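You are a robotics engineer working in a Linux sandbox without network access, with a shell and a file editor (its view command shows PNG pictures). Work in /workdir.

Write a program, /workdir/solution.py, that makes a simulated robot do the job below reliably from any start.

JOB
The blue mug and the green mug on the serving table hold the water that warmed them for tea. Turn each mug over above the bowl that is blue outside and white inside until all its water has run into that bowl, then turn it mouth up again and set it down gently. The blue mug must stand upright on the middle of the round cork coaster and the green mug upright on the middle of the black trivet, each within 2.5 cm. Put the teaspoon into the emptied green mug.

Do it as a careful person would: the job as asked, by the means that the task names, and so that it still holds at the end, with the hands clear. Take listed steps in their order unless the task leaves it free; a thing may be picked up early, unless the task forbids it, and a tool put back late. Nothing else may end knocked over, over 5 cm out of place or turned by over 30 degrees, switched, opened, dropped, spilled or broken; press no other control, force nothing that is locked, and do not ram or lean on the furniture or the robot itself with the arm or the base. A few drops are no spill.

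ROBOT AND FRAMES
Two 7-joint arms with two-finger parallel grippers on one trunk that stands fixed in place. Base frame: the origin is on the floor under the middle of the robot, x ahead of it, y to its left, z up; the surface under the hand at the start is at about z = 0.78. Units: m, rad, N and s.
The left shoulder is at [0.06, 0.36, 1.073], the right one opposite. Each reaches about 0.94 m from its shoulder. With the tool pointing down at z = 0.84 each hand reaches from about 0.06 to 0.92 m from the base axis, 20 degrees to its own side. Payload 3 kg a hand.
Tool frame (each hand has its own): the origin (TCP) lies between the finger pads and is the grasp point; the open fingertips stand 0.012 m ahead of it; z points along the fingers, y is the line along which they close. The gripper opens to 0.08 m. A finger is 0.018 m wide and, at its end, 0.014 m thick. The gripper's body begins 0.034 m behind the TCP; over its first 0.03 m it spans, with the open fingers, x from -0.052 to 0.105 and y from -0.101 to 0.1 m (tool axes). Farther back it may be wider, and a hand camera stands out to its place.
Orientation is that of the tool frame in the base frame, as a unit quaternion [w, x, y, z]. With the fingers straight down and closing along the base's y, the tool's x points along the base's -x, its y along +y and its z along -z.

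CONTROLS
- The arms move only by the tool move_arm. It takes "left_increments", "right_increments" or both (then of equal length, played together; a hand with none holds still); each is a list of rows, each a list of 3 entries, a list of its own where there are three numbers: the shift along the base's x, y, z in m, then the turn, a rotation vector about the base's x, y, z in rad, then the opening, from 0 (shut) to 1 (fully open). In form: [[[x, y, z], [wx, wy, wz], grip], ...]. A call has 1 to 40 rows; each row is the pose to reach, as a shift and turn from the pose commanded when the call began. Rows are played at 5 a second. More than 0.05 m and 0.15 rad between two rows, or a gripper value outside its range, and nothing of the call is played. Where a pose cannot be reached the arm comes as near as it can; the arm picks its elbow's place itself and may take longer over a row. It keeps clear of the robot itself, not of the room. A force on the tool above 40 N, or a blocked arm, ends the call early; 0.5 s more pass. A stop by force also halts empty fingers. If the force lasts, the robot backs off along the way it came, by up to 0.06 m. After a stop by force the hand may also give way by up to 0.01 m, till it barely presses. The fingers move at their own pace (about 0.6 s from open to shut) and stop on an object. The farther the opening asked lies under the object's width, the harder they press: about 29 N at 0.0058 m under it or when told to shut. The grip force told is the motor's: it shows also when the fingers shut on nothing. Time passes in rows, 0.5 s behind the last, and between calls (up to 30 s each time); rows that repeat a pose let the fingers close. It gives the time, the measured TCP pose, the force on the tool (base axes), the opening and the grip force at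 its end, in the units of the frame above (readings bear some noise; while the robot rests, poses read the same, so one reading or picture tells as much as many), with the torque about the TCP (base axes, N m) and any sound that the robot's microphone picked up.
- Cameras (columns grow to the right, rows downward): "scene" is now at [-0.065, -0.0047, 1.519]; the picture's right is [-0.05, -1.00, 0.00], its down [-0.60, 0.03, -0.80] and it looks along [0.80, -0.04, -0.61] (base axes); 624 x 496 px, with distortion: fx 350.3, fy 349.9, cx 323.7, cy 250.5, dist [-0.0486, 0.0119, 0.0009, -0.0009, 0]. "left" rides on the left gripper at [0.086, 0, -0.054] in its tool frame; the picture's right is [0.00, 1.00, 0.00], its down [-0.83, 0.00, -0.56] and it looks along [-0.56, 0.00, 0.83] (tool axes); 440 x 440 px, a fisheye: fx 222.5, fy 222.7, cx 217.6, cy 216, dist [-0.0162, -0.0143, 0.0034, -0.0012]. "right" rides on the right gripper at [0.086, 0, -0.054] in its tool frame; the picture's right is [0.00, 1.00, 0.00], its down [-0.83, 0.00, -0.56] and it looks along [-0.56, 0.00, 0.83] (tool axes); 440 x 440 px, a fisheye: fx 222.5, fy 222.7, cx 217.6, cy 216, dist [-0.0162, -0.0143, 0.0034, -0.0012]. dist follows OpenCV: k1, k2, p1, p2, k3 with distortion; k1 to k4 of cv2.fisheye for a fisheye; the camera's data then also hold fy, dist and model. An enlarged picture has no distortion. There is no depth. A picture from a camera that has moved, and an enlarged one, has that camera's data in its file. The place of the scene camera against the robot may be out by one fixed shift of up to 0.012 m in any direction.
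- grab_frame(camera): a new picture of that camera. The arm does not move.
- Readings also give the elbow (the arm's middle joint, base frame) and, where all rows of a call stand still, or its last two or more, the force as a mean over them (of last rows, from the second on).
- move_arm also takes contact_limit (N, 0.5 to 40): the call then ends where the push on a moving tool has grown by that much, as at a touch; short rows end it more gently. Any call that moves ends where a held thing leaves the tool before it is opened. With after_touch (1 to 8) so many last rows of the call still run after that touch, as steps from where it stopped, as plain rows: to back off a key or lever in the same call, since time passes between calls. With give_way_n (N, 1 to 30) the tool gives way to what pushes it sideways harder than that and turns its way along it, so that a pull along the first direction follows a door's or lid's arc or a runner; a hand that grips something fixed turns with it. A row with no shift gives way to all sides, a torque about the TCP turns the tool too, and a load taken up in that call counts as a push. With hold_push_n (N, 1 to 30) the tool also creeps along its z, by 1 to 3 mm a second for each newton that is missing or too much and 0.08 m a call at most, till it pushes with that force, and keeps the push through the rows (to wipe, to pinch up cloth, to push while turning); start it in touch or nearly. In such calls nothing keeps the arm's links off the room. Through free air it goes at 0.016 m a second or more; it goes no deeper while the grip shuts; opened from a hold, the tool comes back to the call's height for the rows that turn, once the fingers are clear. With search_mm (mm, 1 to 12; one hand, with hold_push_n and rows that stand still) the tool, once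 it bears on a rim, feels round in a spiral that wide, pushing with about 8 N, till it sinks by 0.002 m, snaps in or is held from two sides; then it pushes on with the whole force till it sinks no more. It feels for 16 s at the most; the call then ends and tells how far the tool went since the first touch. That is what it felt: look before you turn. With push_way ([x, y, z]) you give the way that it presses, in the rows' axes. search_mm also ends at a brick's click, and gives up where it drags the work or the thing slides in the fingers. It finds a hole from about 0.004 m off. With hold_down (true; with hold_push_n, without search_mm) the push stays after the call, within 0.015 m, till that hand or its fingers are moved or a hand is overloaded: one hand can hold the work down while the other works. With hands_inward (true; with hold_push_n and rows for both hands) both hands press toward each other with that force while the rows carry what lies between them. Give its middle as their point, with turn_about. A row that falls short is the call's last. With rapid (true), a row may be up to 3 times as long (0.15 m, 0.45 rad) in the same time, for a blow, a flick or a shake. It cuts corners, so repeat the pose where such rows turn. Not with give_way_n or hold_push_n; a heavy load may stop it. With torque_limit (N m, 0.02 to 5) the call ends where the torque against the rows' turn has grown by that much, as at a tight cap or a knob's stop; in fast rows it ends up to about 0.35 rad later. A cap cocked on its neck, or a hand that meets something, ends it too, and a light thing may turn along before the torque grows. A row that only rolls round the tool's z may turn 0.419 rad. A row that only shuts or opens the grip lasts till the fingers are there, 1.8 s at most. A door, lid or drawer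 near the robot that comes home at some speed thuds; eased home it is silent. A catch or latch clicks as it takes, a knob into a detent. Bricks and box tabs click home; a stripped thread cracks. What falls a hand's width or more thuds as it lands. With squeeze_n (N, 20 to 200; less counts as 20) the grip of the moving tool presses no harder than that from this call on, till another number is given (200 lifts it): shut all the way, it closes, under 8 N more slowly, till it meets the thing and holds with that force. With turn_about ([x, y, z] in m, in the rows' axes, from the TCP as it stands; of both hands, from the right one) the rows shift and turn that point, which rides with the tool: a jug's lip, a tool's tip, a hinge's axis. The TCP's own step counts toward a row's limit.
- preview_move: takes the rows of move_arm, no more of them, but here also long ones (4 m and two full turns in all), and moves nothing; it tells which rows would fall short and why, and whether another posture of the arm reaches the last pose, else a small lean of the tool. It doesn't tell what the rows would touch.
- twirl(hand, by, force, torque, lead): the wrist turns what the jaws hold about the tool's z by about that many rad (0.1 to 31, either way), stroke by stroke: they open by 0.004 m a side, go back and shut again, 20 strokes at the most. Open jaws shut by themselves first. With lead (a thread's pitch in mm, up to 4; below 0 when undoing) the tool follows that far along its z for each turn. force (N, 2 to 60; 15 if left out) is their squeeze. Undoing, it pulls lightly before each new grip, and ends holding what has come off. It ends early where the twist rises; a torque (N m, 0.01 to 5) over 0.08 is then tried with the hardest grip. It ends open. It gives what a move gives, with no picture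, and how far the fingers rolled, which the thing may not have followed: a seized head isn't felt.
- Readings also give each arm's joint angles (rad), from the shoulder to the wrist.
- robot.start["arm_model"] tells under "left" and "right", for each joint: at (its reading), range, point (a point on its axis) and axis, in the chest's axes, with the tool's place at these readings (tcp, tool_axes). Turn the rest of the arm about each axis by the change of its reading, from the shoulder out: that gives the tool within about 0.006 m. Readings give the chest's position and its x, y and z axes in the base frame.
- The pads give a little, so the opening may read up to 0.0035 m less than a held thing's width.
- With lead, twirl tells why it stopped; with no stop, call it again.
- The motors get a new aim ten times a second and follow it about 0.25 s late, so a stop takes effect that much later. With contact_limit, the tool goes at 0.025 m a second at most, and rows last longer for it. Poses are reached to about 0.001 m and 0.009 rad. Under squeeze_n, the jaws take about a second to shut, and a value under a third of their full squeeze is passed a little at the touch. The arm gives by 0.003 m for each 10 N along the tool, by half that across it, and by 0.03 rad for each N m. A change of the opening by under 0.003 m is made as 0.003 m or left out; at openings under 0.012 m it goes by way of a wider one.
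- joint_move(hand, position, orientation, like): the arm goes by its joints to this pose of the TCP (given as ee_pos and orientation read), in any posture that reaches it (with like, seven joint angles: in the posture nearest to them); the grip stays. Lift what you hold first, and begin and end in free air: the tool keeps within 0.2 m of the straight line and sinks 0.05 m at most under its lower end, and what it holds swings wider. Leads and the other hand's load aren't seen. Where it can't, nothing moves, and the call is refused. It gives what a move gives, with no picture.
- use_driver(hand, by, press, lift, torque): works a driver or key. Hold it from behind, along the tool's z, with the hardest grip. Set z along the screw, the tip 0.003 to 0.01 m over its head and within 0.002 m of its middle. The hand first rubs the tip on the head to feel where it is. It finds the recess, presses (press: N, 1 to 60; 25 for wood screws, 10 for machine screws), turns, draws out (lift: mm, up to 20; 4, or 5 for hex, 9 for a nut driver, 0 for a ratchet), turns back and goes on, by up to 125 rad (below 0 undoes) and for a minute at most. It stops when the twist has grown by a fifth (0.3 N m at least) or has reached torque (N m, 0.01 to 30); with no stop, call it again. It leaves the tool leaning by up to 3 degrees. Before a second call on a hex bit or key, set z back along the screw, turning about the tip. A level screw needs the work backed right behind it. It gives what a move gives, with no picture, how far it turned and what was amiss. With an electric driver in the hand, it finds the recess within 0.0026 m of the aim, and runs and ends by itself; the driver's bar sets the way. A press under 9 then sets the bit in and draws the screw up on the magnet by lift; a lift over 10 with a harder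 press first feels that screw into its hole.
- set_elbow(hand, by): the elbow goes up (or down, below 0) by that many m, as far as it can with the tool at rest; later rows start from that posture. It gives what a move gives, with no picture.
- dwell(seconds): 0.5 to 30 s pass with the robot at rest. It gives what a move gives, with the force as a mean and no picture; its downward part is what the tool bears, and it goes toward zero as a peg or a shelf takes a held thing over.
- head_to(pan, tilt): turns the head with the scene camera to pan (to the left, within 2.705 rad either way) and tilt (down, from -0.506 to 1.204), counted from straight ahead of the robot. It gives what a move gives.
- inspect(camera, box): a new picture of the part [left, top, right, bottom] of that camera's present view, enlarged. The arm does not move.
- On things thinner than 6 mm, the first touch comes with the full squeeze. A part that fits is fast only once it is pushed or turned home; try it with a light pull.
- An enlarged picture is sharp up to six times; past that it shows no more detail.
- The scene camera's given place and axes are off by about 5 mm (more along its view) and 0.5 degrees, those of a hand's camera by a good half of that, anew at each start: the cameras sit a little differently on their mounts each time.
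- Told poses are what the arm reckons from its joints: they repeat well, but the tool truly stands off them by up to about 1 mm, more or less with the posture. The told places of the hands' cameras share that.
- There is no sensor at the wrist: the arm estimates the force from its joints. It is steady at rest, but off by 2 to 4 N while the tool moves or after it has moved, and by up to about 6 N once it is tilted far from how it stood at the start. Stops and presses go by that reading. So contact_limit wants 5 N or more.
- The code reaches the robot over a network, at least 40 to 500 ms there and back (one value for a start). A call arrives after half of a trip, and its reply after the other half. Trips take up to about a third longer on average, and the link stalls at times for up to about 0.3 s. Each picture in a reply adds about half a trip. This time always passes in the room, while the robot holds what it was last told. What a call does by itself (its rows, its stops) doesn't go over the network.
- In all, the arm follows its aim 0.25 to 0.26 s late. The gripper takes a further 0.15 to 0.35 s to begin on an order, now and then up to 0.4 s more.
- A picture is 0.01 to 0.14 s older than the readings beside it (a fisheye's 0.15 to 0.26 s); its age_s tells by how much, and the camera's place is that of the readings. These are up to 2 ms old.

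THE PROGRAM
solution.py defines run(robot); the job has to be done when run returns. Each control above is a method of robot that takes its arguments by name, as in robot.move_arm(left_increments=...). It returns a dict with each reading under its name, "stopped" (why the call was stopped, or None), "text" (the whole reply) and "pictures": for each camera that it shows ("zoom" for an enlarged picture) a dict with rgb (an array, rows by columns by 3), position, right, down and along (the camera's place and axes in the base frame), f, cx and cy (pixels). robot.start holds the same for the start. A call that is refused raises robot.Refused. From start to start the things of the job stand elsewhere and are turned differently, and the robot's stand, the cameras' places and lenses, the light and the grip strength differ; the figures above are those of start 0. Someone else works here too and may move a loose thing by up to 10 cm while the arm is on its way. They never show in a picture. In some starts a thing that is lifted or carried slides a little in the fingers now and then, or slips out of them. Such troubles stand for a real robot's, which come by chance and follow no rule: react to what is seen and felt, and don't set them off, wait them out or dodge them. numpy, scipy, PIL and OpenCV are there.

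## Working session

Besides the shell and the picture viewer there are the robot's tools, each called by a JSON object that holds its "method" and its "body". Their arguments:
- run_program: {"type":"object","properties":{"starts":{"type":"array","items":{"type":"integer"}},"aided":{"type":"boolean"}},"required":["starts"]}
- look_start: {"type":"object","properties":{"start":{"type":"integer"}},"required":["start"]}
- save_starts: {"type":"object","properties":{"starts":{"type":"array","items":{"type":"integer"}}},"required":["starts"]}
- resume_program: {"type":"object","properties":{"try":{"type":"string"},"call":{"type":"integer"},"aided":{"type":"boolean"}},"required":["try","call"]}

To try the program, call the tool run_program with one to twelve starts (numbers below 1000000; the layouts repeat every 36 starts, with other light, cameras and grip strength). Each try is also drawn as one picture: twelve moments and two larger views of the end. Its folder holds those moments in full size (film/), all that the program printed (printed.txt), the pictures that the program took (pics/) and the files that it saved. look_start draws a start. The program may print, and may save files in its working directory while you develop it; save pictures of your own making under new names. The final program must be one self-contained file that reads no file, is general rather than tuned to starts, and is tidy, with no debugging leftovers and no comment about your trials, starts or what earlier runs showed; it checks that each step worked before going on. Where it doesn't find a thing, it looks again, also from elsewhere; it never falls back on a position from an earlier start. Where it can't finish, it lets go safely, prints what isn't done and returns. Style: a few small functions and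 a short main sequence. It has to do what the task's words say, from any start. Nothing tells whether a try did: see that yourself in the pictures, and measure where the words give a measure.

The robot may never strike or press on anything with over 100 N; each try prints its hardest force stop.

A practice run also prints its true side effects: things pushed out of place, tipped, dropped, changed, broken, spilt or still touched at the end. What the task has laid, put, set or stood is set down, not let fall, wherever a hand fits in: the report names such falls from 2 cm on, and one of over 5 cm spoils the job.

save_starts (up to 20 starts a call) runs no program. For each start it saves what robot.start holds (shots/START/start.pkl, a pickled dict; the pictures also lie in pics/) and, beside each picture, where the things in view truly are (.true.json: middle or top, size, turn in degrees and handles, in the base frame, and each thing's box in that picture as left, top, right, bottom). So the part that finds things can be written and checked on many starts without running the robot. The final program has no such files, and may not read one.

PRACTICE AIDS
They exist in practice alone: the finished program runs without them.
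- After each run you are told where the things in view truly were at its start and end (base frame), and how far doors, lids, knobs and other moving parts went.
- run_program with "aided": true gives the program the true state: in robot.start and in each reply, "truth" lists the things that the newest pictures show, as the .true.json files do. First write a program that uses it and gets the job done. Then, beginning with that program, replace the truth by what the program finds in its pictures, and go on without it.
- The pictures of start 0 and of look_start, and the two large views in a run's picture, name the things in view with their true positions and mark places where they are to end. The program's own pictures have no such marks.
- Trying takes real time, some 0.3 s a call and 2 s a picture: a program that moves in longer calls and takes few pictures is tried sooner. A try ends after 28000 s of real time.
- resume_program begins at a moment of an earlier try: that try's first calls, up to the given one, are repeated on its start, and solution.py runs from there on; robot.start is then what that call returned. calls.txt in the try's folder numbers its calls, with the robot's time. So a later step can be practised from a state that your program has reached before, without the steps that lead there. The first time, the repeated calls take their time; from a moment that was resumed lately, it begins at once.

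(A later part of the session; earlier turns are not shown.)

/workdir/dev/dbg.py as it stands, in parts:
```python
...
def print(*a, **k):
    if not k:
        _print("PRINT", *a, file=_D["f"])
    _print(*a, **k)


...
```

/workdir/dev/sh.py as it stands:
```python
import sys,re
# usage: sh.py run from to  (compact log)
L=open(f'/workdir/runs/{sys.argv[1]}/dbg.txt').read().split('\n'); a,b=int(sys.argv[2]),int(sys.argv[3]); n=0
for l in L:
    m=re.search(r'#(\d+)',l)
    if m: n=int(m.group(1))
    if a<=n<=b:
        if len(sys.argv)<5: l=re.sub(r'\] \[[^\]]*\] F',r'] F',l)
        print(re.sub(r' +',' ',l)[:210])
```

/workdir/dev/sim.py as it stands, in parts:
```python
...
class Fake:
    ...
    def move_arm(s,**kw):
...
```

```bash
cd /workdir; python3 dev/sh.py 045_start114 135 280 | grep -v "find \(trivet\|bowl\|blue\|coaster\)" | grep -v "joint\|teaspoon 0\.[345]"
```

```text
 #135 348s move_ r 4 [ 0.685 -0.352 0.877] F [-0.3 -1.2 0.5] op 0.0802 0.0 
 #136 350s move_ r 8 [ 0.65 -0.343 0.924] F [ 0.9 -1. -1.2] op 0.0802 0.0 
 #137 352s move_ r 8 [ 0.649 -0.344 1.08 ] F [-0.8 -0.2 -1. ] op 0.0802 0.1 
 #143 find green mug 0.96 [ 0.688 -0.352 0.798] h 0 err [ 0.6 1.5 -47. ] yaw 164.0 tilt 0 z [0.798, 0.893]
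 #143 find teaspoon 0.94 [0.658 0.016 0.78 ] h -120 err [ 3. 1. -7.] yaw -126.0 tilt 0 z [0.78, 0.794]
SURVEY unseen [] ['blue mug 4', 'green mug 4']
 plan room 0.28 cost 0.14 [-0.561 -0.035 1.587 0.225 0.004 1.573 -0.1 ]
 #148 381s move_ r 8 [0.674 0.045 0.923] F [0.3 0.6 1.2] op 0.0802 0.1 
 #149 383s move_ r 4 [0.674 0.044 0.923] F [0.3 0.3 1.1] op 0.0441 0.1 
 #150 find teaspoon 0.71 [0.658 0.02 0.78 ] h -124 err [ 3. 5. -7.] yaw -126.0 tilt 0 z [0.78, 0.794]
 look teaspoon off 5.8 heading -124.0
 #151 386s move_ r 8 [0.677 0.048 0.834] F [2.7 0.4 2.7] op 0.0441 0.1 
 #152 find teaspoon 0.68 [0.656 0.016 0.78 ] h -124 err [ 1. 1. -7.] yaw -126.0 tilt 0 z [0.78, 0.794]
 look teaspoon off 4.5 heading -124.0
 #153 390s move_ r 14 [0.676 0.044 0.793] F [ 0.4 1.1 -0.6] op 0.0441 0.1 
 #154 392s move_ r 4 [0.676 0.044 0.793] F [ 0.3 1.1 -0.5] op 0.0072 41.9 
 #155 396s move_ r 15 [0.675 0.044 0.943] F [-0.5 0.7 -0.7] op 0.0072 42.2 
 plan room 0.29 cost 0.07 [ 0.004 1.845 -0.1 ]
 #156 403s move_ r 21 [ 0.805 -0.316 1.011] F [-0.2 2.6 -1.7] op 0.0068 42.0 
 #157 held teaspoon tcp [-34.613 0. 13.145] dip 89.1 tilt 0 h 106 err [-1.3 4.3 3. ] yaw 106.0 tilt 5 z [0.989, 1.014]
 #157 find green mug 0.81 [ 0.686 -0.352 0.798] h 0 err [ -1.1 1.6 -47. ] yaw 164.0 tilt 0 z [0.798, 0.893]
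 look green mug off 1.7 heading -13.4
 #158 407s move_ r 16 [ 0.678 -0.323 1.035] F [ 0.1 -3.2 0.7] op 0.0068 42.0 
 #159 409s move_ r 22 [ 0.679 -0.323 1.025] F [-2.5 -2.1 1.4] op 0.0068 42.2 STOP stopped in row 4 (right hand): the force on the tool changed by as much as was asked; the commanded pose now lies on the row's l
 #160 410s move_ r 3 [ 0.678 -0.323 1.036] F [ 0.1 -1.8 0.8] op 0.0068 41.4 
PRINT Trying to put the teaspoon into the green mug: the teaspoon met something on its way into the mug.
 #161 417s move_ r 33 [0.676 0.045 1.037] F [-0.7 -0.5 -1.1] op 0.0065 42.2 
 #162 held teaspoon tcp [-34.613 0. 13.145] dip 89.1 tilt 1 h -124 err [-4.2 -6. 4.6] yaw -124.0 tilt 7 z [1.01, 1.041]
 #163 427s move_ r 25 [0.675 0.045 0.833] F [ 1. -0.7 2.1] op 0.0065 42.3 
 #164 held teaspoon tcp [-34.613 0. 13.145] dip 89.1 tilt 0 h -124 err [-4.1 -6.2 4.4] yaw -124.0 tilt 7 z [0.807, 0.837]
 #165 429s move_ r 6 [0.675 0.044 0.805] F [ 0.8 -0.7 -0.2] op 0.0065 42.1 
 #166 431s move_ r 15 [0.675 0.044 0.794] F [0.4 1.7 1.3] op 0.0065 42.4 STOP stopped in row 8 (right hand): the force on the tool changed by as much as was asked; the commanded pose now lies on the row's line,
 #167 433s move_ r 4 [0.675 0.044 0.794] F [0.3 1.6 1.2] op 0.0205 0.0 
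 #168 435s move_ r 8 [0.675 0.044 0.854] F [-0.8 0.2 -1.5] op 0.0205 0.0 
 #169 438s move_ r 10 [0.674 0.044 1.08 ] F [0.6 1.7 0.1] op 0.0205 0.0 
 #175 find green mug 0.96 [ 0.688 -0.352 0.798] h 0 err [ 0.6 1.5 -47. ] yaw 164.0 tilt 0 z [0.798, 0.893]
 #175 find teaspoon 0.94 [0.664 0.022 0.78 ] h -120 err [ 3. 1. -7.] yaw -124.0 tilt 0 z [0.78, 0.794]
SURVEY unseen [] ['blue mug 4', 'green mug 4']
 plan room 0.28 cost 0.17 [ 0.991 -0.034 1.613 0.29 -0.004 1.634 -0.097]
 #180 466s move_ r 8 [0.678 0.047 0.923] F [-0.5 1.9 1.7] op 0.0205 0.0 
 #181 468s move_ r 4 [0.678 0.047 0.923] F [0.7 1.1 1.7] op 0.0437 0.2 
 #182 find teaspoon 0.80 [0.66 0.022 0.78 ] h -124 err [-1. 1. -7.] yaw -124.0 tilt 0 z [0.78, 0.794]
 look teaspoon off 5.8 heading -124.0
 #183 471s move_ r 7 [0.678 0.049 0.834] F [1.5 1. 1.7] op 0.0437 0.1 
PRINT Trying to put the teaspoon into the green mug: the teaspoon is not where it was.
 #185 474s move_ r 4 [0.678 0.049 0.834] F [1.6 0.9 1.7] op 0.0578 0.0 
 #186 476s move_ r 8 [0.677 0.047 0.893] F [ 0.5 0.4 -0.7] op 0.0578 0.1 
 #187 479s move_ r 9 [0.677 0.046 1.08 ] F [-1. -0.2 -1.3] op 0.0578 0.0 
 #193 find green mug 0.96 [ 0.688 -0.352 0.798] h 0 err [ 0.5 1.5 -47. ] yaw 164.0 tilt 0 z [0.798, 0.893]
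 #193 find teaspoon 0.89 [ 0.664 -0.036 0.78 ] h -116 err [ 3. 1. -7.] yaw -119.0 tilt 13 z [0.777, 0.798]
SURVEY unseen [] ['blue mug 4', 'green mug 4']
 plan room 0.22 cost 0.04 [-0.04 -0.035 1.474 -0.021 0.001 -2.185 0.218]
 #198 509s move_ r 8 [0.685 0.007 0.923] F [-0.6 0.9 2.1] op 0.0578 0.1 
 #199 511s move_ r 4 [0.685 0.007 0.923] F [-0.4 0.7 0.9] op 0.0437 0.1 
 #200 find teaspoon 0.90 [ 0.66 -0.038 0.78 ] h -116 err [-1. -1. -7.] yaw -119.0 tilt 13 z [0.777, 0.798]
 look teaspoon off 4.5 heading -116.0
 #201 514s move_ r 8 [ 0.677 -0.003 0.834] F [ 0.8 -0.8 1.8] op 0.0437 0.1 
 #202 find teaspoon 0.86 [ 0.66 -0.038 0.78 ] h -116 err [-1. -1. -7.] yaw -119.0 tilt 13 z [0.777, 0.798]
 look teaspoon off 0.0 heading -116.0
 #203 518s move_ r 14 [ 0.675 -0.006 0.794] F [-0.2 0.9 1.1] op 0.0437 0.1 
 #204 520s move_ r 4 [ 0.675 -0.006 0.794] F [-0.2 1. 1. ] op 0.0065 42.1 
 #205 524s move_ r 15 [ 0.675 -0.006 0.944] F [-1.4 0. -1.9] op 0.0065 41.9 
 plan room 0.25 cost 0.02 [-0.001 -1.652 0.342]
 #206 530s move_ r 15 [ 0.812 -0.351 1.011] F [0.3 1.8 0.7] op 0.0065 42.3 
 #207 held teaspoon tcp [-35. -0. 13.811] dip 84.5 tilt 0 h -95 err [ 0.4 0.1 -1.2] yaw -97.0 tilt 13 z [0.995, 1.016]
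 #207 find green mug 0.82 [ 0.686 -0.352 0.798] h 0 err [ -1.8 1.3 -47. ] yaw 164.0 tilt 0 z [0.798, 0.893]
 look green mug off 2.3 heading -13.4
 #208 533s move_ r 13 [ 0.686 -0.337 1.033] F [ 0.1 -1. -1.3] op 0.0065 41.5 
 #209 535s move_ r 23 [ 0.687 -0.337 1.017] F [-1. -2.1 -0.3] op 0.0065 42.5 STOP stopped in row 5 (right hand): the force on the tool changed by as much as was asked; the commanded pose now lies on the row's l
 #210 536s move_ r 4 [ 0.686 -0.337 1.032] F [-0.3 -2. -1.1] op 0.0065 41.4 
PRINT Trying to put the teaspoon into the green mug: the teaspoon met something on its way into the mug.
 #211 541s move_ r 18 [ 0.676 -0.006 1.032] F [-0.9 0. 0.6] op 0.0065 41.8 
 #212 held teaspoon tcp [-35. -0. 13.811] dip 84.5 tilt 0 h -116 err [ 0.5 -0.4 -0. ] yaw -119.0 tilt 17 z [1.014, 1.037]
 #213 550s move_ r 24 [ 0.675 -0.007 0.834] F [-1.3 0.3 1.1] op 0.0065 42.0 
 #214 held teaspoon tcp [-35. -0. 13.811] dip 84.5 tilt 0 h -116 err [ 0.2 -1.1 -0.5] yaw -119.0 tilt 18 z [0.816, 0.839]
 #215 552s move_ r 6 [ 0.675 -0.007 0.806] F [ 0. -1. 0.] op 0.0065 42.2 
 #216 554s move_ r 15 [ 0.675 -0.006 0.794] F [-0.9 0.3 0.7] op 0.0065 42.2 STOP stopped in row 9 (right hand): the force on the tool changed by as much as was asked; the commanded pose now lies on the row's li
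 #217 556s move_ r 4 [ 0.675 -0.006 0.794] F [-0.9 0.3 0.7] op 0.0205 0.0 
 #218 558s move_ r 8 [ 0.677 -0.002 0.854] F [-0.5 -0.8 -1.7] op 0.0205 0.1 
 #219 561s move_ r 10 [ 0.677 -0.001 1.08 ] F [ 1.7 -0.6 -2.1] op 0.0205 0.0 
 #225 find green mug 0.96 [ 0.688 -0.352 0.798] h 0 err [ 0.6 1.5 -47. ] yaw 164.0 tilt 0 z [0.798, 0.893]
 #225 find teaspoon 0.91 [ 0.658 -0.034 0.78 ] h -116 err [ 2. 1. -7.] yaw -119.0 tilt 18 z [0.776, 0.799]
SURVEY unseen [] ['blue mug 4', 'green mug 4']
 plan room 0.23 cost 0.03 [-0.05 -0.034 1.461 -0.375 0.005 -1.337 0.259]
 #230 590s move_ r 8 [0.678 0.008 0.922] F [0. 1.9 1.5] op 0.0205 0.1 
 #231 592s move_ r 4 [0.679 0.008 0.922] F [-0.8 2.6 0.8] op 0.0445 0.0 
 #232 find teaspoon 0.83 [ 0.658 -0.032 0.78 ] h -120 err [ 2. 3. -7.] yaw -119.0 tilt 18 z [0.776, 0.799]
 look teaspoon off 5.8 heading -120.0
 #233 595s move_ r 7 [0.677 0.002 0.834] F [-1.2 0. 3. ] op 0.0445 0.0 
 #234 find teaspoon 0.77 [ 0.656 -0.036 0.78 ] h -120 err [ 0. -1. -7.] yaw -119.0 tilt 18 z [0.776, 0.799]
 look teaspoon off 4.5 heading -120.0
 #235 599s move_ r 14 [ 0.673 -0.007 0.794] F [1.4 2. 0.8] op 0.0445 0.0 
 #236 601s move_ r 4 [ 0.673 -0.007 0.794] F [1.3 2.1 0.8] op 0.0065 42.5 
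 #237 603s move_ r 15 [ 0.672 -0.007 0.876] F [-0.2 2.6 -1.4] op 0.0 31.8 STOP stopped in row 9 (right hand): the held thing left the tool; the commanded pose is now the measured one 
PRINT Trying to put the teaspoon into the green mug: the teaspoon has slipped out of the fingers.
 #238 605s move_ r 4 [ 0.672 -0.007 0.876] F [-0.2 2.5 -2. ] op 0.0141 0.0 
 #239 607s move_ r 8 [ 0.676 -0.001 0.936] F [ 1.2 1.7 -0.9] op 0.0141 0.0 
 #240 609s move_ r 7 [ 0.675 -0.001 1.08 ] F [ 0.9 0.1 -0.8] op 0.0141 0.0 
 #246 find green mug 0.96 [ 0.688 -0.352 0.798] h 0 err [ 0.6 1.5 -47. ] yaw 164.0 tilt 0 z [0.798, 0.893]
 #246 find teaspoon 0.90 [ 0.674 -0.02 0.78 ] h -112 err [ 3. 1. -7.] yaw -114.0 tilt 18 z [0.776, 0.799]
SURVEY unseen [] ['blue mug 4', 'green mug 4']
 plan room 0.22 cost 0.05 [-0.003 -0.034 1.513 -0.112 -0.001 -2.682 0.35 ]
 #251 638s move_ r 8 [0.69 0.018 0.923] F [-0.7 -1.5 1. ] op 0.0141 0.0 
 #252 640s move_ r 4 [0.69 0.018 0.923] F [-0.6 -1.6 1. ] op 0.0441 0.1 
 #253 find teaspoon 0.93 [ 0.67 -0.022 0.78 ] h -116 err [-1. -1. -7.] yaw -114.0 tilt 18 z [0.776, 0.799]
 look teaspoon off 5.8 heading -116.0
 #254 642s move_ r 7 [0.686 0.011 0.834] F [0.4 0.2 1.7] op 0.0441 0.1 
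 #255 find teaspoon 0.85 [ 0.67 -0.022 0.78 ] h -116 err [-1. -1. -7.] yaw -114.0 tilt 18 z [0.776, 0.799]
 look teaspoon off 0.0 heading -116.0
 #256 647s move_ r 14 [0.685 0.009 0.794] F [ 1.8 -0.5 2.7] op 0.0441 0.1 
 #257 649s move_ r 4 [0.685 0.009 0.794] F [-0.1 1.5 0.9] op 0.0065 42.0 
 #258 652s move_ r 15 [0.685 0.009 0.944] F [-0.3 1.8 -2.1] op 0.0065 42.4 
 plan room 0.22 cost 0.02 [ 0. -2.047 0.349]
 #259 659s move_ r 17 [ 0.8 -0.402 1.011] F [-1.1 2. -0.2] op 0.0015 42.1 
 #260 held teaspoon tcp [-34.341 -0. 13.497] dip 86.7 tilt 0 h -117 err [-3.5 -0. -0.9] yaw -107.0 tilt 93 z [0.99, 1.02]
 #260 find green mug 0.56 [ 0.686 -0.352 0.798] h 0 err [ -1.2 1.3 -47. ] yaw 164.0 tilt 0 z [0.798, 0.893]
 look green mug off 1.8 heading -13.4
 #261 663s move_ r 13 [ 0.694 -0.338 1.032] F [ 0.4 -2. -0.4] op 0.0015 42.0 
 #262 668s move_ r 23 [ 0.693 -0.337 0.911] F [-0.2 -3.5 1.9] op 0.0015 42.0 
 #263 670s move_ r 4 [ 0.693 -0.337 0.911] F [-0.1 -3.4 2. ] op 0.0156 0.0 
 #264 672s move_ r 8 [ 0.668 -0.385 0.935] F [ 1.6 -1.6 1.6] op 0.0156 0.0 
 #265 674s move_ r 7 [ 0.667 -0.386 1.08 ] F [ 0.1 -2.2 -0.3] op 0.0156 0.1 
 changed 0.06933333333333333
 #274 find green mug 0.96 [ 0.688 -0.352 0.798] h 0 err [ 0.6 1.6 -47. ] yaw 164.0 tilt 0 z [0.798, 0.893]
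SURVEY unseen ['teaspoon'] ['blue mug 4', 'green mug 4']
PRINT Done.
```

```bash
cd /workdir; cat dev/exb.sh; cat dev/ex12.py; sed -n 180,190p runs/045_start112/calls.txt | cut -c1-200; grep -h "left the tool\|op 0.0 " runs/0[3-4]*/dbg.txt | cut -c1-150 | sed 's/\] \[[^]]*\] F/] F/' | head -30
```

```text
#!/bin/sh
cd /workdir/dev; f=$1; shift
(cat p1_geo.py p2_vision.py p3_arm.py p4_job.py; echo; for a in "$@"; do echo "$a"; done; cat $f) > ../solution.py
python3 -m py_compile ../solution.py; rm -rf ../__pycache__


def run(robot):
    def rep(r):
        print(r["right_ee_pos"], r["right_opening"], r["right_gripper_force"], [t for t in r["truth"] if t["name"] == "teaspoon"], r["stopped"])
    robot.grab_frame(camera="right")
    rep(robot.move_arm(right_increments=[[[0, 0, .01 * k], [0, 0, 0], 0] for k in range(1, 13)]))
    robot.grab_frame(camera="right")
    robot.inspect(camera="right", box=[140, 130, 300, 330])
    rep(robot.move_arm(right_increments=[[[0, 0, 0], [0, .06 * k, 0], 0] for k in range(1, 13)]))
    robot.inspect(camera="right", box=[140, 130, 300, 330])
180 511.9 s grab_frame
181 515.3 s move_arm
182 515.7 s grab_frame
183 520.2 s move_arm
184 522.5 s move_arm
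185 526.2 s move_arm
186 528.3 s move_arm
187 530.8 s move_arm
188 532.6 s move_arm
189 537.2 s joint_move
190 538.5 s head_to
   #117 317s move_ r 21 [ 0.693 -0.165  0.969] F [-0.7 -1.4 -2.3] op 0.0 21.2 STOP stopped in row 8 (right
   #17 48s move_ l 16 [0.845 0.15  0.924] F [-1.2 -2.6 -0.2] op 0.0 20.4 STOP stopped in row 13 (left hand
   #49 133s move_ r 12 [ 0.585 -0.132  0.928] F [-1.3  2.6  0.6] op 0.0 32.4 STOP stopped in row 12 (right
   #95 257s move_ r 15 [0.642 0.005 0.865] F [ 0.2 -1.4 -1. ] op 0.0 32.2 STOP stopped in row 8 (right han
   #116 335s move_ r 9 [ 0.543 -0.202  0.971] F [ 2.8 -0.3 -1.5] op 0.0554 0.1 STOP stopped in row 9 (righ
   #97 258s move_ l 12 [0.678 0.094 0.943] F [-1.4 -0.8  0.2] op 0.029 0.1 STOP stopped in row 9 (left han
   #156 417s move_ r 12 [0.677 0.098 0.912] F [-0.9  0.4  0.6] op 0.0088 0.1 STOP stopped in row 7 (right 
   #205 526s move_ r 15 [ 0.759 -0.128  0.898] F [ 0.3 -0.7  0.2] op 0.0 20.4 STOP stopped in row 11 (righ
   #86 234s move_ r 12 [ 0.647 -0.132  0.925] F [-1.4 -1.1 -0.9] op 0.0101 0.0 STOP stopped in row 8 (righ
   #164 469s move_ r 15 [ 0.708 -0.091  0.846] F [ 0.8  0.3 -0.6] op 0.0 27.2 STOP stopped in row 6 (right
   #185 526s move_ r 15 [ 0.715 -0.093  0.944] F [ 0.2 -0.4 -0.9] op 0.0 27.5 STOP stopped in row 15 (righ
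   #47 133s move_ l 12 [0.905 0.463 0.909] F [-1.3  0.3  0. ] op 0.0277 0.3 STOP stopped in row 6 (left ha
   #237 603s move_ r 15 [ 0.672 -0.007  0.876] F [-0.2  2.6 -1.4] op 0.0 31.8 STOP stopped in row 9 (right
   #222 594s move_ r 15 [ 0.604 -0.024  0.863] F [ 0.2 -0.6 -1.7] op 0.0 30.4 STOP stopped in row 7 (right
   #275 741s move_ r 21 [ 0.6   -0.031  1.014] F [ 1.  -1.2 -2.1] op 0.0 30.6 STOP stopped in row 21 (righ
   #165 434s move_ r 28 [ 0.794 -0.597  1.01 ] F [-1.6  1.  -0.9] op 0.0 31.9 STOP stopped in row 27 (righ
```

```bash
cd /workdir; for s in 118 123 125 124; do echo == $s; grep -B7 "^PRINT Trying" runs/045_start$s/dbg.txt | sed 's/\] \[[^]]*\] F/] F/' | cut -c1-150; done; echo == 115; grep -B3 "^PRINT Trying" runs/045_start115/dbg.txt | sed 's/\] \[[^]]*\] F/] F/' | cut -c1-150
```

```text
== 118
 #134 find teaspoon 0.60 [0.598 0.136 0.78 ] h 36 err [ 2. -1. -7.] yaw 38.0 tilt 0 z [0.78, 0.794]
 #134 find teaspoon 0.60 [0.598 0.136 0.78 ] h 36 err [ 2. -1. -7.] yaw 38.0 tilt 0 z [0.78, 0.794]
  look teaspoon off 4.5 heading 36.0
   #135 358s move_ r 7 [0.559 0.107 0.833] F [-0.8  2.7  2. ] op 0.044 0.2  
 #136 find teaspoon 0.57 [0.592 0.134 0.78 ] h -152 err [-4. -3. -7.] yaw 38.0 tilt 0 z [0.78, 0.794]
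 #136 find teaspoon 0.57 [0.592 0.134 0.78 ] h -152 err [-4. -3. -7.] yaw 38.0 tilt 0 z [0.78, 0.794]
  look teaspoon off 250.2 heading -152.0
PRINT Trying to put the teaspoon into the green mug: the teaspoon is not where the hand was going.
--
 #152 find teaspoon 0.58 [0.596 0.136 0.78 ] h 36 err [ 0. -1. -7.] yaw 38.0 tilt 0 z [0.78, 0.794]
 #152 find teaspoon 0.58 [0.596 0.136 0.78 ] h 36 err [ 0. -1. -7.] yaw 38.0 tilt 0 z [0.78, 0.794]
  look teaspoon off 5.7 heading 36.0
   #153 401s move_ r 7 [0.558 0.108 0.832] F [-0.4  1.3  1.3] op 0.044 0.1  
 #154 find teaspoon 0.59 [0.592 0.134 0.78 ] h -152 err [-4. -3. -7.] yaw 38.0 tilt 0 z [0.78, 0.794]
 #154 find teaspoon 0.59 [0.592 0.134 0.78 ] h -152 err [-4. -3. -7.] yaw 38.0 tilt 0 z [0.78, 0.794]
  look teaspoon off 250.2 heading -152.0
PRINT Trying to put the teaspoon into the green mug: the teaspoon is not where the hand was going.
== 123
   #139 354s move_ r 8 [0.686 0.081 0.923] F [-1.8  0.8 -0.2] op 0.0801 0.0  
   #140 356s move_ r 4 [0.686 0.081 0.923] F [-1.9  0.9 -0.3] op 0.044 0.1  
 #141 find teaspoon 0.87 [0.688 0.054 0.78 ] h -96 err [ 1. -3. -7.] yaw -95.0 tilt 0 z [0.78, 0.794]
  look teaspoon off 11.6 heading -96.0
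   #142 359s move_ r 8 [0.692 0.086 0.834] F [ 0.4 -0.3 -0.5] op 0.044 0.1  
 #143 find teaspoon 0.81 [0.67  0.108 0.78 ] h -100 err [-1. -1. -7.] yaw -100.0 tilt 13 z [0.777, 0.798]
  look teaspoon off 56.9 heading -100.0
PRINT Trying to put the teaspoon into the green mug: the teaspoon is not where the hand was going.
--
 #161 find teaspoon 0.94 [0.67  0.106 0.78 ] h -96 err [-1. -3. -7.] yaw -100.0 tilt 13 z [0.777, 0.798]
  look teaspoon off 2.0 heading -96.0
   #162 416s move_ r 14 [0.673 0.139 0.794] F [-0.9  2.  -0.1] op 0.044 0.1  
   #163 418s move_ r 4 [0.674 0.14  0.794] F [-0.8  1.3  0.1] op 0.0066 42.2  
   #164 421s move_ r 15 [0.673 0.139 0.944] F [-2.1  0.5 -1.5] op 0.0066 42.1  
 plan room 0.14 cost 0.03 [-0.015  3.999  0.104]
   #165 434s move_ r 28 [ 0.794 -0.597  1.01 ] F [-1.6  1.  -0.9] op 0.0 31.9 STOP stopped in row 27 (right hand): the held thing left the tool; the c
PRINT Trying to put the teaspoon into the green mug: the teaspoon has slipped out of the fingers.
== 125
   #110 277s move_ r 4 [ 0.606 -0.078  0.906] F [-0.9  3.4  3. ] op 0.044 0.0  
 #111 find teaspoon 0.80 [0.63  0.026 0.78 ] h 84 err [ 0.  3. -7.] yaw 81.0 tilt 0 z [0.78, 0.794]
  look teaspoon off 11.6 heading 84.0
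   #112 280s move_ r 8 [ 0.625 -0.027  0.829] F [0.3 1.7 2.2] op 0.044 0.1  
 #113 find teaspoon 0.59 [ 0.658 -0.014  0.78 ] h 68 err [ 1.  8. -7.] yaw 74.0 tilt 18 z [0.776, 0.799]
 #113 find teaspoon 0.47 [ 0.658 -0.004  0.78 ] h 72 err [ 1. 18. -7.] yaw 74.0 tilt 18 z [0.776, 0.799]
  look teaspoon off 41.0 heading 72.0
PRINT Trying to put the teaspoon into the green mug: the teaspoon is not where the hand was going.
== 124
   #133 352s move_ r 23 [ 0.668 -0.516  1.014] F [-2.   0.5 -0.6] op 0.007 22.0  
 #134 held teaspoon tcp [-32.141   0.     15.981] dip 50.2 tilt 0 h 116 err [ 0.4 -0.4 -0.2] yaw 116.0 tilt 0 z [0.998, 1.013]
 #134 find green mug 0.97 [ 0.755 -0.379  0.798] h 0 err [ -1.4   2.1 -47. ] yaw 180.0 tilt 0 z [0.798, 0.893]
  look green mug off 5.0 heading 0.2
   #135 355s move_ r 13 [ 0.758 -0.386  1.032] F [ 0.6  1.  -0.9] op 0.007 22.0  
   #136 359s move_ r 23 [ 0.758 -0.386  0.97 ] F [-2.3  2.4  2.7] op 0.007 22.3 STOP stopped in row 13 (right hand): the force on the tool changed by 
   #137 361s move_ r 7 [ 0.759 -0.386  1.032] F [-1.3  1.9 -2.1] op 0.007 21.7  
PRINT Trying to put the teaspoon into the green mug: the teaspoon met something on its way into the mug.
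== 115
 #119 held teaspoon tcp [-33.135  -0.     15.2  ] dip 108.1 tilt 0 h 83 err [ 1.   8.2 -0.5] yaw 83.0 tilt 6 z [0.996, 1.015]
 #119 find green mug 0.13 [ 0.656 -0.326  0.798] h 0 err [ -1.8   1.9 -47. ] yaw 180.0 tilt 0 z [0.798, 0.893]
 #119 find green mug 0.13 [ 0.656 -0.326  0.798] h 0 err [ -1.8   1.9 -47. ] yaw 180.0 tilt 0 z [0.798, 0.893]
PRINT Trying to put the teaspoon into the green mug: the green mug is not where it was.
--
 #148 held teaspoon tcp [-34.552   0.     14.926] dip 105.1 tilt 0 h 85 err [-0.2  2.1  1.9] yaw 85.0 tilt 3 z [0.993, 1.013]
 #148 find green mug 0.22 [ 0.657 -0.327  0.798] h 0 err [ -1.5   1.4 -47. ] yaw 180.0 tilt 0 z [0.798, 0.893]
 #148 find green mug 0.22 [ 0.657 -0.327  0.798] h 0 err [ -1.5   1.4 -47. ] yaw 180.0 tilt 0 z [0.798, 0.893]
PRINT Trying to put the teaspoon into the green mug: the green mug is not where it was.
--
 #177 held teaspoon tcp [-34.914   0.     15.065] dip 106.5 tilt 0 h 84 err [ 0.1  1.1 -0.9] yaw 84.0 tilt 3 z [0.997, 1.013]
 #177 find green mug 0.19 [ 0.656 -0.326  0.798] h 0 err [ -1.7   1.6 -47. ] yaw 180.0 tilt 0 z [0.798, 0.893]
 #177 find green mug 0.19 [ 0.656 -0.326  0.798] h 0 err [ -1.7   1.6 -47. ] yaw 180.0 tilt 0 z [0.798, 0.893]
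PRINT Trying to put the teaspoon into the green mug: the green mug is not where it was.
--
   #200 540s move_ r 8 [ 0.645 -0.011  0.834] F [ 0.5  0.2 -0.9] op 0.0439 0.0  
 #201 find teaspoon 0.27 [ 0.608 -0.012  0.78 ] h 84 err [ -1. -28.  -7.] yaw 89.0 tilt 18 z [0.776, 0.799]
 #201 find teaspoon 0.00 [0.668 0.016 0.78 ] h -84 err [59.  0. -7.] yaw 89.0 tilt 18 z [0.776, 0.799]
PRINT Trying to put the teaspoon into the green mug: the teaspoon is not where it was.
--
   #220 590s move_ r 13 [ 0.604 -0.025  0.796] F [-0.3  1.3 -3.4] op 0.0439 0.1  
   #221 592s move_ r 4 [ 0.604 -0.025  0.796] F [-0.1  1.3 -2.9] op 0.0068 41.8  
   #222 594s move_ r 15 [ 0.604 -0.024  0.863] F [ 0.2 -0.6 -1.7] op 0.0 30.4 STOP stopped in row 7 (right hand): the held thing left the tool; the co
PRINT Trying to put the teaspoon into the green mug: the teaspoon has slipped out of the fingers.
--
 #245 held teaspoon tcp [-34.04   -0.     15.125] dip 107.2 tilt 0 h 81 err [ 1.  14.1 -0.1] yaw 81.0 tilt 0 z [0.998, 1.012]
 #245 find green mug 0.16 [ 0.656 -0.327  0.798] h 0 err [ -1.6   1.1 -47. ] yaw 180.0 tilt 0 z [0.798, 0.893]
 #245 find green mug 0.16 [ 0.656 -0.327  0.798] h 0 err [ -1.6   1.1 -47. ] yaw 180.0 tilt 0 z [0.798, 0.893]
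PRINT Trying to put the teaspoon into the green mug: the green mug is not where it was.
--
 #274 held teaspoon tcp [-34.144   0.     15.108] dip 107.0 tilt 0 h 87 err [0.  0.7 2.5] yaw 88.0 tilt 7 z [0.992, 1.015]
 #274 find green mug 0.26 [ 0.656 -0.326  0.798] h 0 err [ -1.7   2.3 -47. ] yaw 180.0 tilt 0 z [0.798, 0.893]
 #274 find green mug 0.26 [ 0.656 -0.326  0.798] h 0 err [ -1.7   2.3 -47. ] yaw 180.0 tilt 0 z [0.798, 0.893]
PRINT Trying to put the teaspoon into the green mug: the green mug is not where it was.
--
 #297 held teaspoon tcp [-33.572  -0.     15.18 ] dip 107.8 tilt 0 h 80 err [ 3.2 16.2  0.4] yaw 80.0 tilt 4 z [0.997, 1.013]
 #297 find green mug 0.13 [ 0.656 -0.326  0.798] h 0 err [ -1.7   1.7 -47. ] yaw 180.0 tilt 0 z [0.798, 0.893]
 #297 find green mug 0.13 [ 0.656 -0.326  0.798] h 0 err [ -1.7   1.7 -47. ] yaw 180.0 tilt 0 z [0.798, 0.893]
PRINT Trying to put the teaspoon into the green mug: the green mug is not where it was.
```

```bash
cd /workdir; cat > dev/ex13.py <<'EOF'


def run(robot):
    def rep(r, tag=""):
        t = [t for t in r["truth"] if t["name"] == "teaspoon"]
        print(tag, round(r["clock"], 1), r["right_ee_pos"], r["right_opening"], r["right_gripper_force"],
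              [(u["centre"], u.get("yaw"), u.get("tilt")) for u in t], (r["stopped"] or "")[:60])
        return r
    kw = {"squeeze_n": SQ} if SQ else {}
    rep(robot.move_arm(right_increments=[[[0, 0, 0], [0, 0, 0], 0]] * 4, **kw), "shut")
    rep(robot.move_arm(right_increments=[[[0, 0, .004 * k], [0, 0, 0], 0] for k in range(1, 6)]), "lift")
    for i in range(8):
        r = rep(robot.move_arm(right_increments=[[[0, 0, 0], [0, 0, 0], 0]] * 12))
        if r["right_opening"] < .0005:
            break
EOF
sh dev/exb.sh ex13.py "SQ=0"
```

```text
(no output)
```

{"method": "resume_program", "body": {"try": "045_start112", "call": 183, "aided": true}}

```text
start 112: the program ran to its end; ended at 552 s after 10 calls; force stops 0; side effects: teaspoon is still touched; picture: runs/046_start112/film.png
truly, at the start (base frame, m): mug middle [0.908, 0.154, 0.827], turned 180.0 degrees; slop bowl middle [0.916, -0.07, 0.814], turned 90.0 degrees; coaster top [0.807, 0.284, 0.786], turned -138.0 degrees; mug middle [0.715, -0.183, 0.827], turned 180.0 degrees; trivet top [0.71, -0.55, 0.798], turned -26.0 degrees; teaspoon middle [0.749, -0.093, 0.787], turned -4.0 degrees
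truly, at the end (base frame, m): mug middle [0.79, 0.284, 0.833], turned -179.0 degrees; slop bowl middle [0.916, -0.07, 0.814], turned 90.0 degrees; coaster top [0.807, 0.284, 0.786], turned -138.0 degrees; mug middle [0.699, -0.549, 0.845], turned 178.0 degrees; trivet top [0.71, -0.55, 0.798], turned -26.0 degrees; teaspoon middle [0.745, -0.097, 0.808], turned -6.0 degrees; tea bag middle [0.883, -0.222, 0.784]; tea bag middle [0.884, -0.284, 0.784]; left serving table drawer middle [0.814, 0.096, 0.662], slid to 0.0 (shut 0.0, open 0.34); tumbler middle [0.96, -0.255, 0.826], turned -90.0 degrees; sugar bowl middle [1.07, -0.015, 0.812], turned -90.0 degrees; sugar bowl lid middle [1.07, -0.015, 0.856], turned -90.0 degrees; tumbler middle [1.08, -0.21, 0.826], turned -90.0 degrees; coaster middle [0.807, 0.284, 0.783], turned -138.0 degrees; middle serving table drawer middle [0.814, -0.45, 0.662], slid to 0.0 (shut 0.0, open 0.34)
truly, parts that move: left serving table drawer slides from 0 (shut) to 340 (open) mm: 0 at the start, 0 to 0 on the way, 0 at the end; kettle switch turns from 0 (shut) to 14 (open) degrees: 0 at the start, 0 to 0 on the way, 0 at the end; kettle lid turns from 0 (shut) to 82 (open) degrees: -0 at the start, -0 to -0 on the way, -0 at the end; middle serving table drawer slides from 0 (shut) to 340 (open) mm: 0 at the start, 0 to 0 on the way, 0 at the end
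shut 523.4 [0.7148, -0.0936, 0.7948] 0.0068 36.0 [([0.744, -0.096, 0.787], -6.0, 4)] 
lift 525.2 [0.715, -0.0941, 0.8152] 0.0068 36.1 [([0.745, -0.097, 0.807], -6.0, 4)] 
 528.5 [0.7151, -0.0938, 0.8155] 0.0068 36.3 [([0.745, -0.097, 0.808], -6.0, 4)] 
 531.8 [0.7151, -0.0938, 0.8155] 0.0068 35.6 [([0.745, -0.097, 0.808], -6.0, 4)] 
 535.1 [0.7151, -0.0938, 0.8155] 0.0068 35.5 [([0.745, -0.097, 0.808], -6.0, 4)] 
 538.3 [0.7151, -0.0938, 0.8155] 0.0068 35.5 [([0.745, -0.097, 0.808], -6.0, 4)] 
 541.6 [0.7151, -0.0938, 0.8155] 0.0068 36.2 [([0.745, -0.097, 0.808], -6.0, 4)] 
 544.9 [0.7151, -0.0938, 0.8155] 0.0068 35.9 [([0.745, -0.097, 0.808], -6.0, 4)] 
 548.1 [0.7151, -0.0938, 0.8155] 0.0068 35.6 [([0.745, -0.097, 0.808], -6.0, 4)] 
 551.4 [0.7151, -0.0938, 0.8155] 0.0068 35.7 [([0.745, -0.097, 0.808], -6.0, 4)]
```

{"method": "resume_program", "body": {"try": "045_start114", "call": 235, "aided": true}}

```text
start 114: the program ran to its end; ended at 626 s after 10 calls; force stops 0; side effects: mug tipped; teaspoon is still touched; picture: runs/047_start114/film.png
truly, at the start (base frame, m): mug middle [0.948, 0.47, 0.827], turned 180.0 degrees; slop bowl middle [0.86, 0.092, 0.814], turned 134.0 degrees; coaster top [0.721, 0.4, 0.786], turned -78.0 degrees; mug middle [0.772, -0.118, 0.827], turned 180.0 degrees; trivet top [0.683, -0.353, 0.798], turned 2.0 degrees; teaspoon middle [0.655, 0.015, 0.787], turned -126.0 degrees
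truly, at the end (base frame, m): mug middle [0.706, 0.4, 0.833], turned -178.0 degrees; slop bowl middle [0.86, 0.092, 0.814], turned 134.0 degrees; coaster top [0.721, 0.4, 0.786], turned -78.0 degrees; mug middle [0.649, -0.248, 0.822], turned -170.0 degrees; trivet top [0.683, -0.353, 0.798], turned 2.0 degrees; teaspoon middle [0.657, -0.034, 0.807], turned -119.0 degrees; left serving table drawer middle [0.814, 0.146, 0.662], slid to 0.0 (shut 0.0, open 0.34); tea bag middle [0.883, -0.172, 0.784]; tea bag middle [0.884, -0.234, 0.784]; trivet middle [0.683, -0.353, 0.789], turned 2.0 degrees; tumbler middle [0.96, -0.205, 0.826], turned -90.0 degrees; coaster middle [0.721, 0.4, 0.783], turned -78.0 degrees; sugar bowl middle [1.07, 0.035, 0.812], turned -90.0 degrees; sugar bowl lid middle [1.07, 0.035, 0.856], turned -90.0 degrees; tumbler middle [1.08, -0.16, 0.826], turned -90.0 degrees; middle serving table drawer middle [0.814, -0.4, 0.662], slid to 0.0 (shut 0.0, open 0.34)
truly, parts that move: kettle lid turns from 0 (shut) to 82 (open) degrees: -0 at the start, -0 to -0 on the way, -0 at the end; kettle switch turns from 0 (shut) to 14 (open) degrees: 0 at the start, 0 to 0 on the way, 0 at the end; left serving table drawer slides from 0 (shut) to 340 (open) mm: 0 at the start, 0 to 0 on the way, 0 at the end; middle serving table drawer slides from 0 (shut) to 340 (open) mm: 0 at the start, 0 to 0 on the way, 0 at the end
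shut 599.8 [0.673, -0.0066, 0.7941] 0.0065 41.8 [([0.657, -0.034, 0.787], -120.0, 8)] 
lift 601.5 [0.6725, -0.0066, 0.814] 0.0065 42.0 [([0.657, -0.034, 0.807], -120.0, 8)] 
 604.5 [0.6724, -0.0065, 0.8139] 0.0065 41.8 [([0.657, -0.034, 0.807], -119.0, 8)] 
 607.5 [0.6724, -0.0065, 0.8139] 0.0065 42.5 [([0.657, -0.034, 0.807], -119.0, 8)] 
 610.5 [0.6724, -0.0065, 0.8139] 0.0068 42.0 [([0.657, -0.034, 0.807], -119.0, 8)] 
 613.6 [0.6724, -0.0066, 0.8139] 0.0068 42.3 [([0.657, -0.034, 0.807], -119.0, 7)] 
 616.6 [0.6724, -0.0066, 0.8139] 0.0068 42.3 [([0.657, -0.034, 0.807], -119.0, 7)] 
 619.6 [0.6724, -0.0065, 0.8139] 0.0068 41.3 [([0.657, -0.034, 0.807], -119.0, 7)] 
 622.6 [0.6724, -0.0065, 0.8139] 0.0068 41.7 [([0.657, -0.034, 0.807], -119.0, 7)] 
 625.7 [0.6724, -0.0065, 0.8139] 0.0068 42.2 [([0.657, -0.034, 0.807], -119.0, 7)]
```

```bash
cd /workdir; python3 dev/sh.py 045_start115 107 120 | grep -v "find \(trivet\|bowl\|blue\|coaster\)"; python3 dev/sh.py 045_start115 234 246 | grep -v "find \(trivet\|bowl\|blue\|coaster\)";  python3 dev/sh.py 045_start115 262 276 | grep -v "find \(trivet\|bowl\|blue\|coaster\)"; cat dev/pic.py dev/mp.py; python3 dev/mp.py dev/m0.png 3 440 $(python3 dev/pic.py 045_start115 114 119 245) $(python3 dev/pic.py 045_start118 134 136) $(python3 dev/pic.py 045_start112 161)
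```

```text
 #109 290s joint r 0 [ 0.641 -0.039 1.08 ] F [ 1.3 -0.2 -2.9] op 0.08 0.1 
 #110 292s move_ r 8 [ 0.639 -0.039 0.919] F [0.4 0.3 0.1] op 0.08 0.0 
 #111 294s move_ r 4 [ 0.639 -0.039 0.919] F [ 1.2 0.2 -0.3] op 0.0441 0.1 
 #112 find teaspoon 0.80 [0.648 0.036 0.78 ] h 84 err [ 3. 4. -7.] yaw 87.0 tilt 0 z [0.78, 0.794]
 look teaspoon off 2.0 heading 84.0
 #113 298s move_ r 8 [ 0.644 -0.009 0.833] F [2.1 1.3 0.1] op 0.0441 0.0 
 #114 find teaspoon 0.73 [0.65 0.04 0.78] h 84 err [ 5. 8. -7.] yaw 87.0 tilt 0 z [0.78, 0.794]
 look teaspoon off 4.5 heading 84.0
 #115 303s move_ r 14 [0.646 0.008 0.795] F [ 1. 1.2 -0.6] op 0.0441 0.1 
 #116 305s move_ r 4 [0.646 0.007 0.795] F [ 0.4 1.5 -0.6] op 0.0063 42.0 
 #117 308s move_ r 15 [0.646 0.007 0.945] F [ 0.7 -0.5 -0.3] op 0.0063 42.1 
 plan room 0.35 cost 0.06 [-0.001 1.445 -0.046]
 #118 315s move_ r 17 [ 0.784 -0.389 1.014] F [-0.5 0.8 -2.7] op 0.0063 42.0 
 #119 held teaspoon tcp [-33.135 -0. 15.2 ] dip 108.1 tilt 0 h 83 err [ 1. 8.2 -0.5] yaw 83.0 tilt 6 z [0.996, 1.015]
 #119 find green mug 0.13 [ 0.656 -0.326 0.798] h 0 err [ -1.8 1.9 -47. ] yaw 180.0 tilt 0 z [0.798, 0.893]
 #119 find green mug 0.13 [ 0.656 -0.326 0.798] h 0 err [ -1.8 1.9 -47. ] yaw 180.0 tilt 0 z [0.798, 0.893]
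PRINT Trying to put the teaspoon into the green mug: the green mug is not where it was.
 #120 321s move_ r 22 [0.647 0.007 1.014] F [ 1.2 -1.4 -2.7] op 0.0063 41.8 
 #235 629s joint r 0 [ 0.595 -0.067 1.08 ] F [ 0.3 0.1 -2.2] op 0.0141 0.2 
 #236 632s move_ r 8 [ 0.594 -0.066 0.919] F [-1.9 -0.3 -1.8] op 0.0141 0.1 
 #237 634s move_ r 4 [ 0.594 -0.066 0.919] F [-1.6 0.3 -2.3] op 0.0441 0.0 
 #238 find teaspoon 0.73 [0.604 0.006 0.78 ] h 84 err [ 3. 0. -7.] yaw 85.0 tilt 13 z [0.777, 0.798]
 look teaspoon off 2.0 heading 84.0
 #239 638s move_ r 8 [ 0.599 -0.04 0.833] F [-0.9 -0.2 -0.6] op 0.0441 0.0 
 #240 find teaspoon 0.54 [0.606 0.018 0.78 ] h 84 err [ 5. 12. -7.] yaw 85.0 tilt 13 z [0.777, 0.798]
 #240 find teaspoon 0.54 [0.606 0.018 0.78 ] h 84 err [ 5. 12. -7.] yaw 85.0 tilt 13 z [0.777, 0.798]
 look teaspoon off 12.2 heading 84.0
 #241 643s move_ r 15 [ 0.602 -0.016 0.795] F [-0.1 0.6 -0.7] op 0.0441 0.1 
 #242 646s move_ r 4 [ 0.602 -0.016 0.795] F [ 0.1 0.7 -0.3] op 0.0061 42.1 
 #243 649s move_ r 15 [ 0.603 -0.015 0.945] F [ 0.6 0.1 -2.6] op 0.0061 42.0 
 plan room 0.35 cost 0.06 [-0.003 1.416 -0.038]
 #244 656s move_ r 16 [ 0.781 -0.389 1.013] F [-0.4 -0.7 -1.1] op 0.0061 41.9 
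 #245 held teaspoon tcp [-34.04 -0. 15.125] dip 107.2 tilt 0 h 81 err [ 1. 14.1 -0.1] yaw 81.0 tilt 0 z [0.998, 1.012]
 #245 find green mug 0.16 [ 0.656 -0.327 0.798] h 0 err [ -1.6 1.1 -47. ] yaw 180.0 tilt 0 z [0.798, 0.893]
 #245 find green mug 0.16 [ 0.656 -0.327 0.798] h 0 err [ -1.6 1.1 -47. ] yaw 180.0 tilt 0 z [0.798, 0.893]
PRINT Trying to put the teaspoon into the green mug: the green mug is not where it was.
 #246 661s move_ r 22 [ 0.603 -0.017 1.013] F [ 1. 0.2 -1.5] op 0.0059 41.9 
 #264 710s joint r 0 [ 0.594 -0.069 1.08 ] F [ 0.2 0.2 -1.5] op 0.0199 0.0 
 #265 713s move_ r 8 [ 0.594 -0.069 0.919] F [ 0.5 1.1 -2.4] op 0.0199 0.1 
 #266 715s move_ r 4 [ 0.594 -0.069 0.92 ] F [ 0.4 1.2 -2.5] op 0.0439 0.0 
 #267 find teaspoon 0.82 [0.606 0.004 0.78 ] h 80 err [ 2. 0. -7.] yaw 84.0 tilt 0 z [0.78, 0.794]
 look teaspoon off 2.0 heading 80.0
 #268 719s move_ r 8 [ 0.598 -0.041 0.833] F [-0.4 -0.4 -0.2] op 0.0439 0.0 
 #269 find teaspoon 0.73 [0.606 0.002 0.78 ] h 80 err [ 2. -2. -7.] yaw 84.0 tilt 0 z [0.78, 0.794]
 look teaspoon off 2.0 heading 80.0
 #270 723s move_ r 13 [ 0.6 -0.032 0.795] F [ 0.6 -0.8 -0.3] op 0.0439 0.0 
 #271 725s move_ r 4 [ 0.6 -0.032 0.795] F [-0.2 -0.2 -1.1] op 0.0065 41.8 
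 #272 729s move_ r 15 [ 0.6 -0.032 0.945] F [-2. 0.9 -1.3] op 0.0068 42.2 
 plan room 0.35 cost 0.06 [ 0.005 1.515 -0.035]
 #273 735s move_ r 16 [ 0.787 -0.376 1.014] F [-0.8 -0.7 0. ] op 0.0068 42.2 
 #274 held teaspoon tcp [-34.144 0. 15.108] dip 107.0 tilt 0 h 87 err [0. 0.7 2.5] yaw 88.0 tilt 7 z [0.992, 1.015]
 #274 find green mug 0.26 [ 0.656 -0.326 0.798] h 0 err [ -1.7 2.3 -47. ] yaw 180.0 tilt 0 z [0.798, 0.893]
 #274 find green mug 0.26 [ 0.656 -0.326 0.798] h 0 err [ -1.7 2.3 -47. ] yaw 180.0 tilt 0 z [0.798, 0.893]
PRINT Trying to put the teaspoon into the green mug: the green mug is not where it was.
 #275 741s move_ r 21 [ 0.6 -0.031 1.014] F [ 1. -1.2 -2.1] op 0.0 30.6 STOP stopped in row 21 (right hand): the held thing left the tool; the commanded pose is now the measured one ['heard: thud']
 #276 743s move_ r 4 [ 0.6 -0.031 1.014] F [ 0.8 -1.3 -2.3] op 0.0141 0.1 
import sys,glob
# usage: pic.py run n... -> file names of the pictures of these calls
d='/workdir/runs/'+sys.argv[1]
calls=[int(l.split()[0]) for l in open(d+'/calls.txt') if l.split()[-1] in('grab_frame','inspect')]
js=[j for j in sorted(glob.glob(d+'/pics/*.json')) if '/000_' not in j and 'true' not in j]
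J=dict(zip(calls,js))
print(' '.join(J[int(n)][:-5]+'.png' for n in sys.argv[2:]))
import sys,cv2,numpy as np
# usage: mp.py out cols size files...
out,cols,size=sys.argv[1],int(sys.argv[2]),int(sys.argv[3])
ims=[]
for f in sys.argv[4:]:
    im=cv2.imread(f); s=size/max(im.shape[:2]); im=cv2.resize(im,None,fx=s,fy=s,interpolation=cv2.INTER_AREA if s<1 else cv2.INTER_CUBIC)
    cv2.putText(im,f.split('/')[-1][:-4],(4,14),0,0.45,(0,255,255),1); ims.append(im)
h=max(i.shape[0] for i in ims); w=max(i.shape[1] for i in ims); rows=(len(ims)+cols-1)//cols
M=np.zeros((rows*h,cols*w,3),np.uint8)
for k,i in enumerate(ims): M[k//cols*h:k//cols*h+i.shape[0],k%cols*w:k%cols*w+i.shape[1]]=i
cv2.imwrite(out,M)
```

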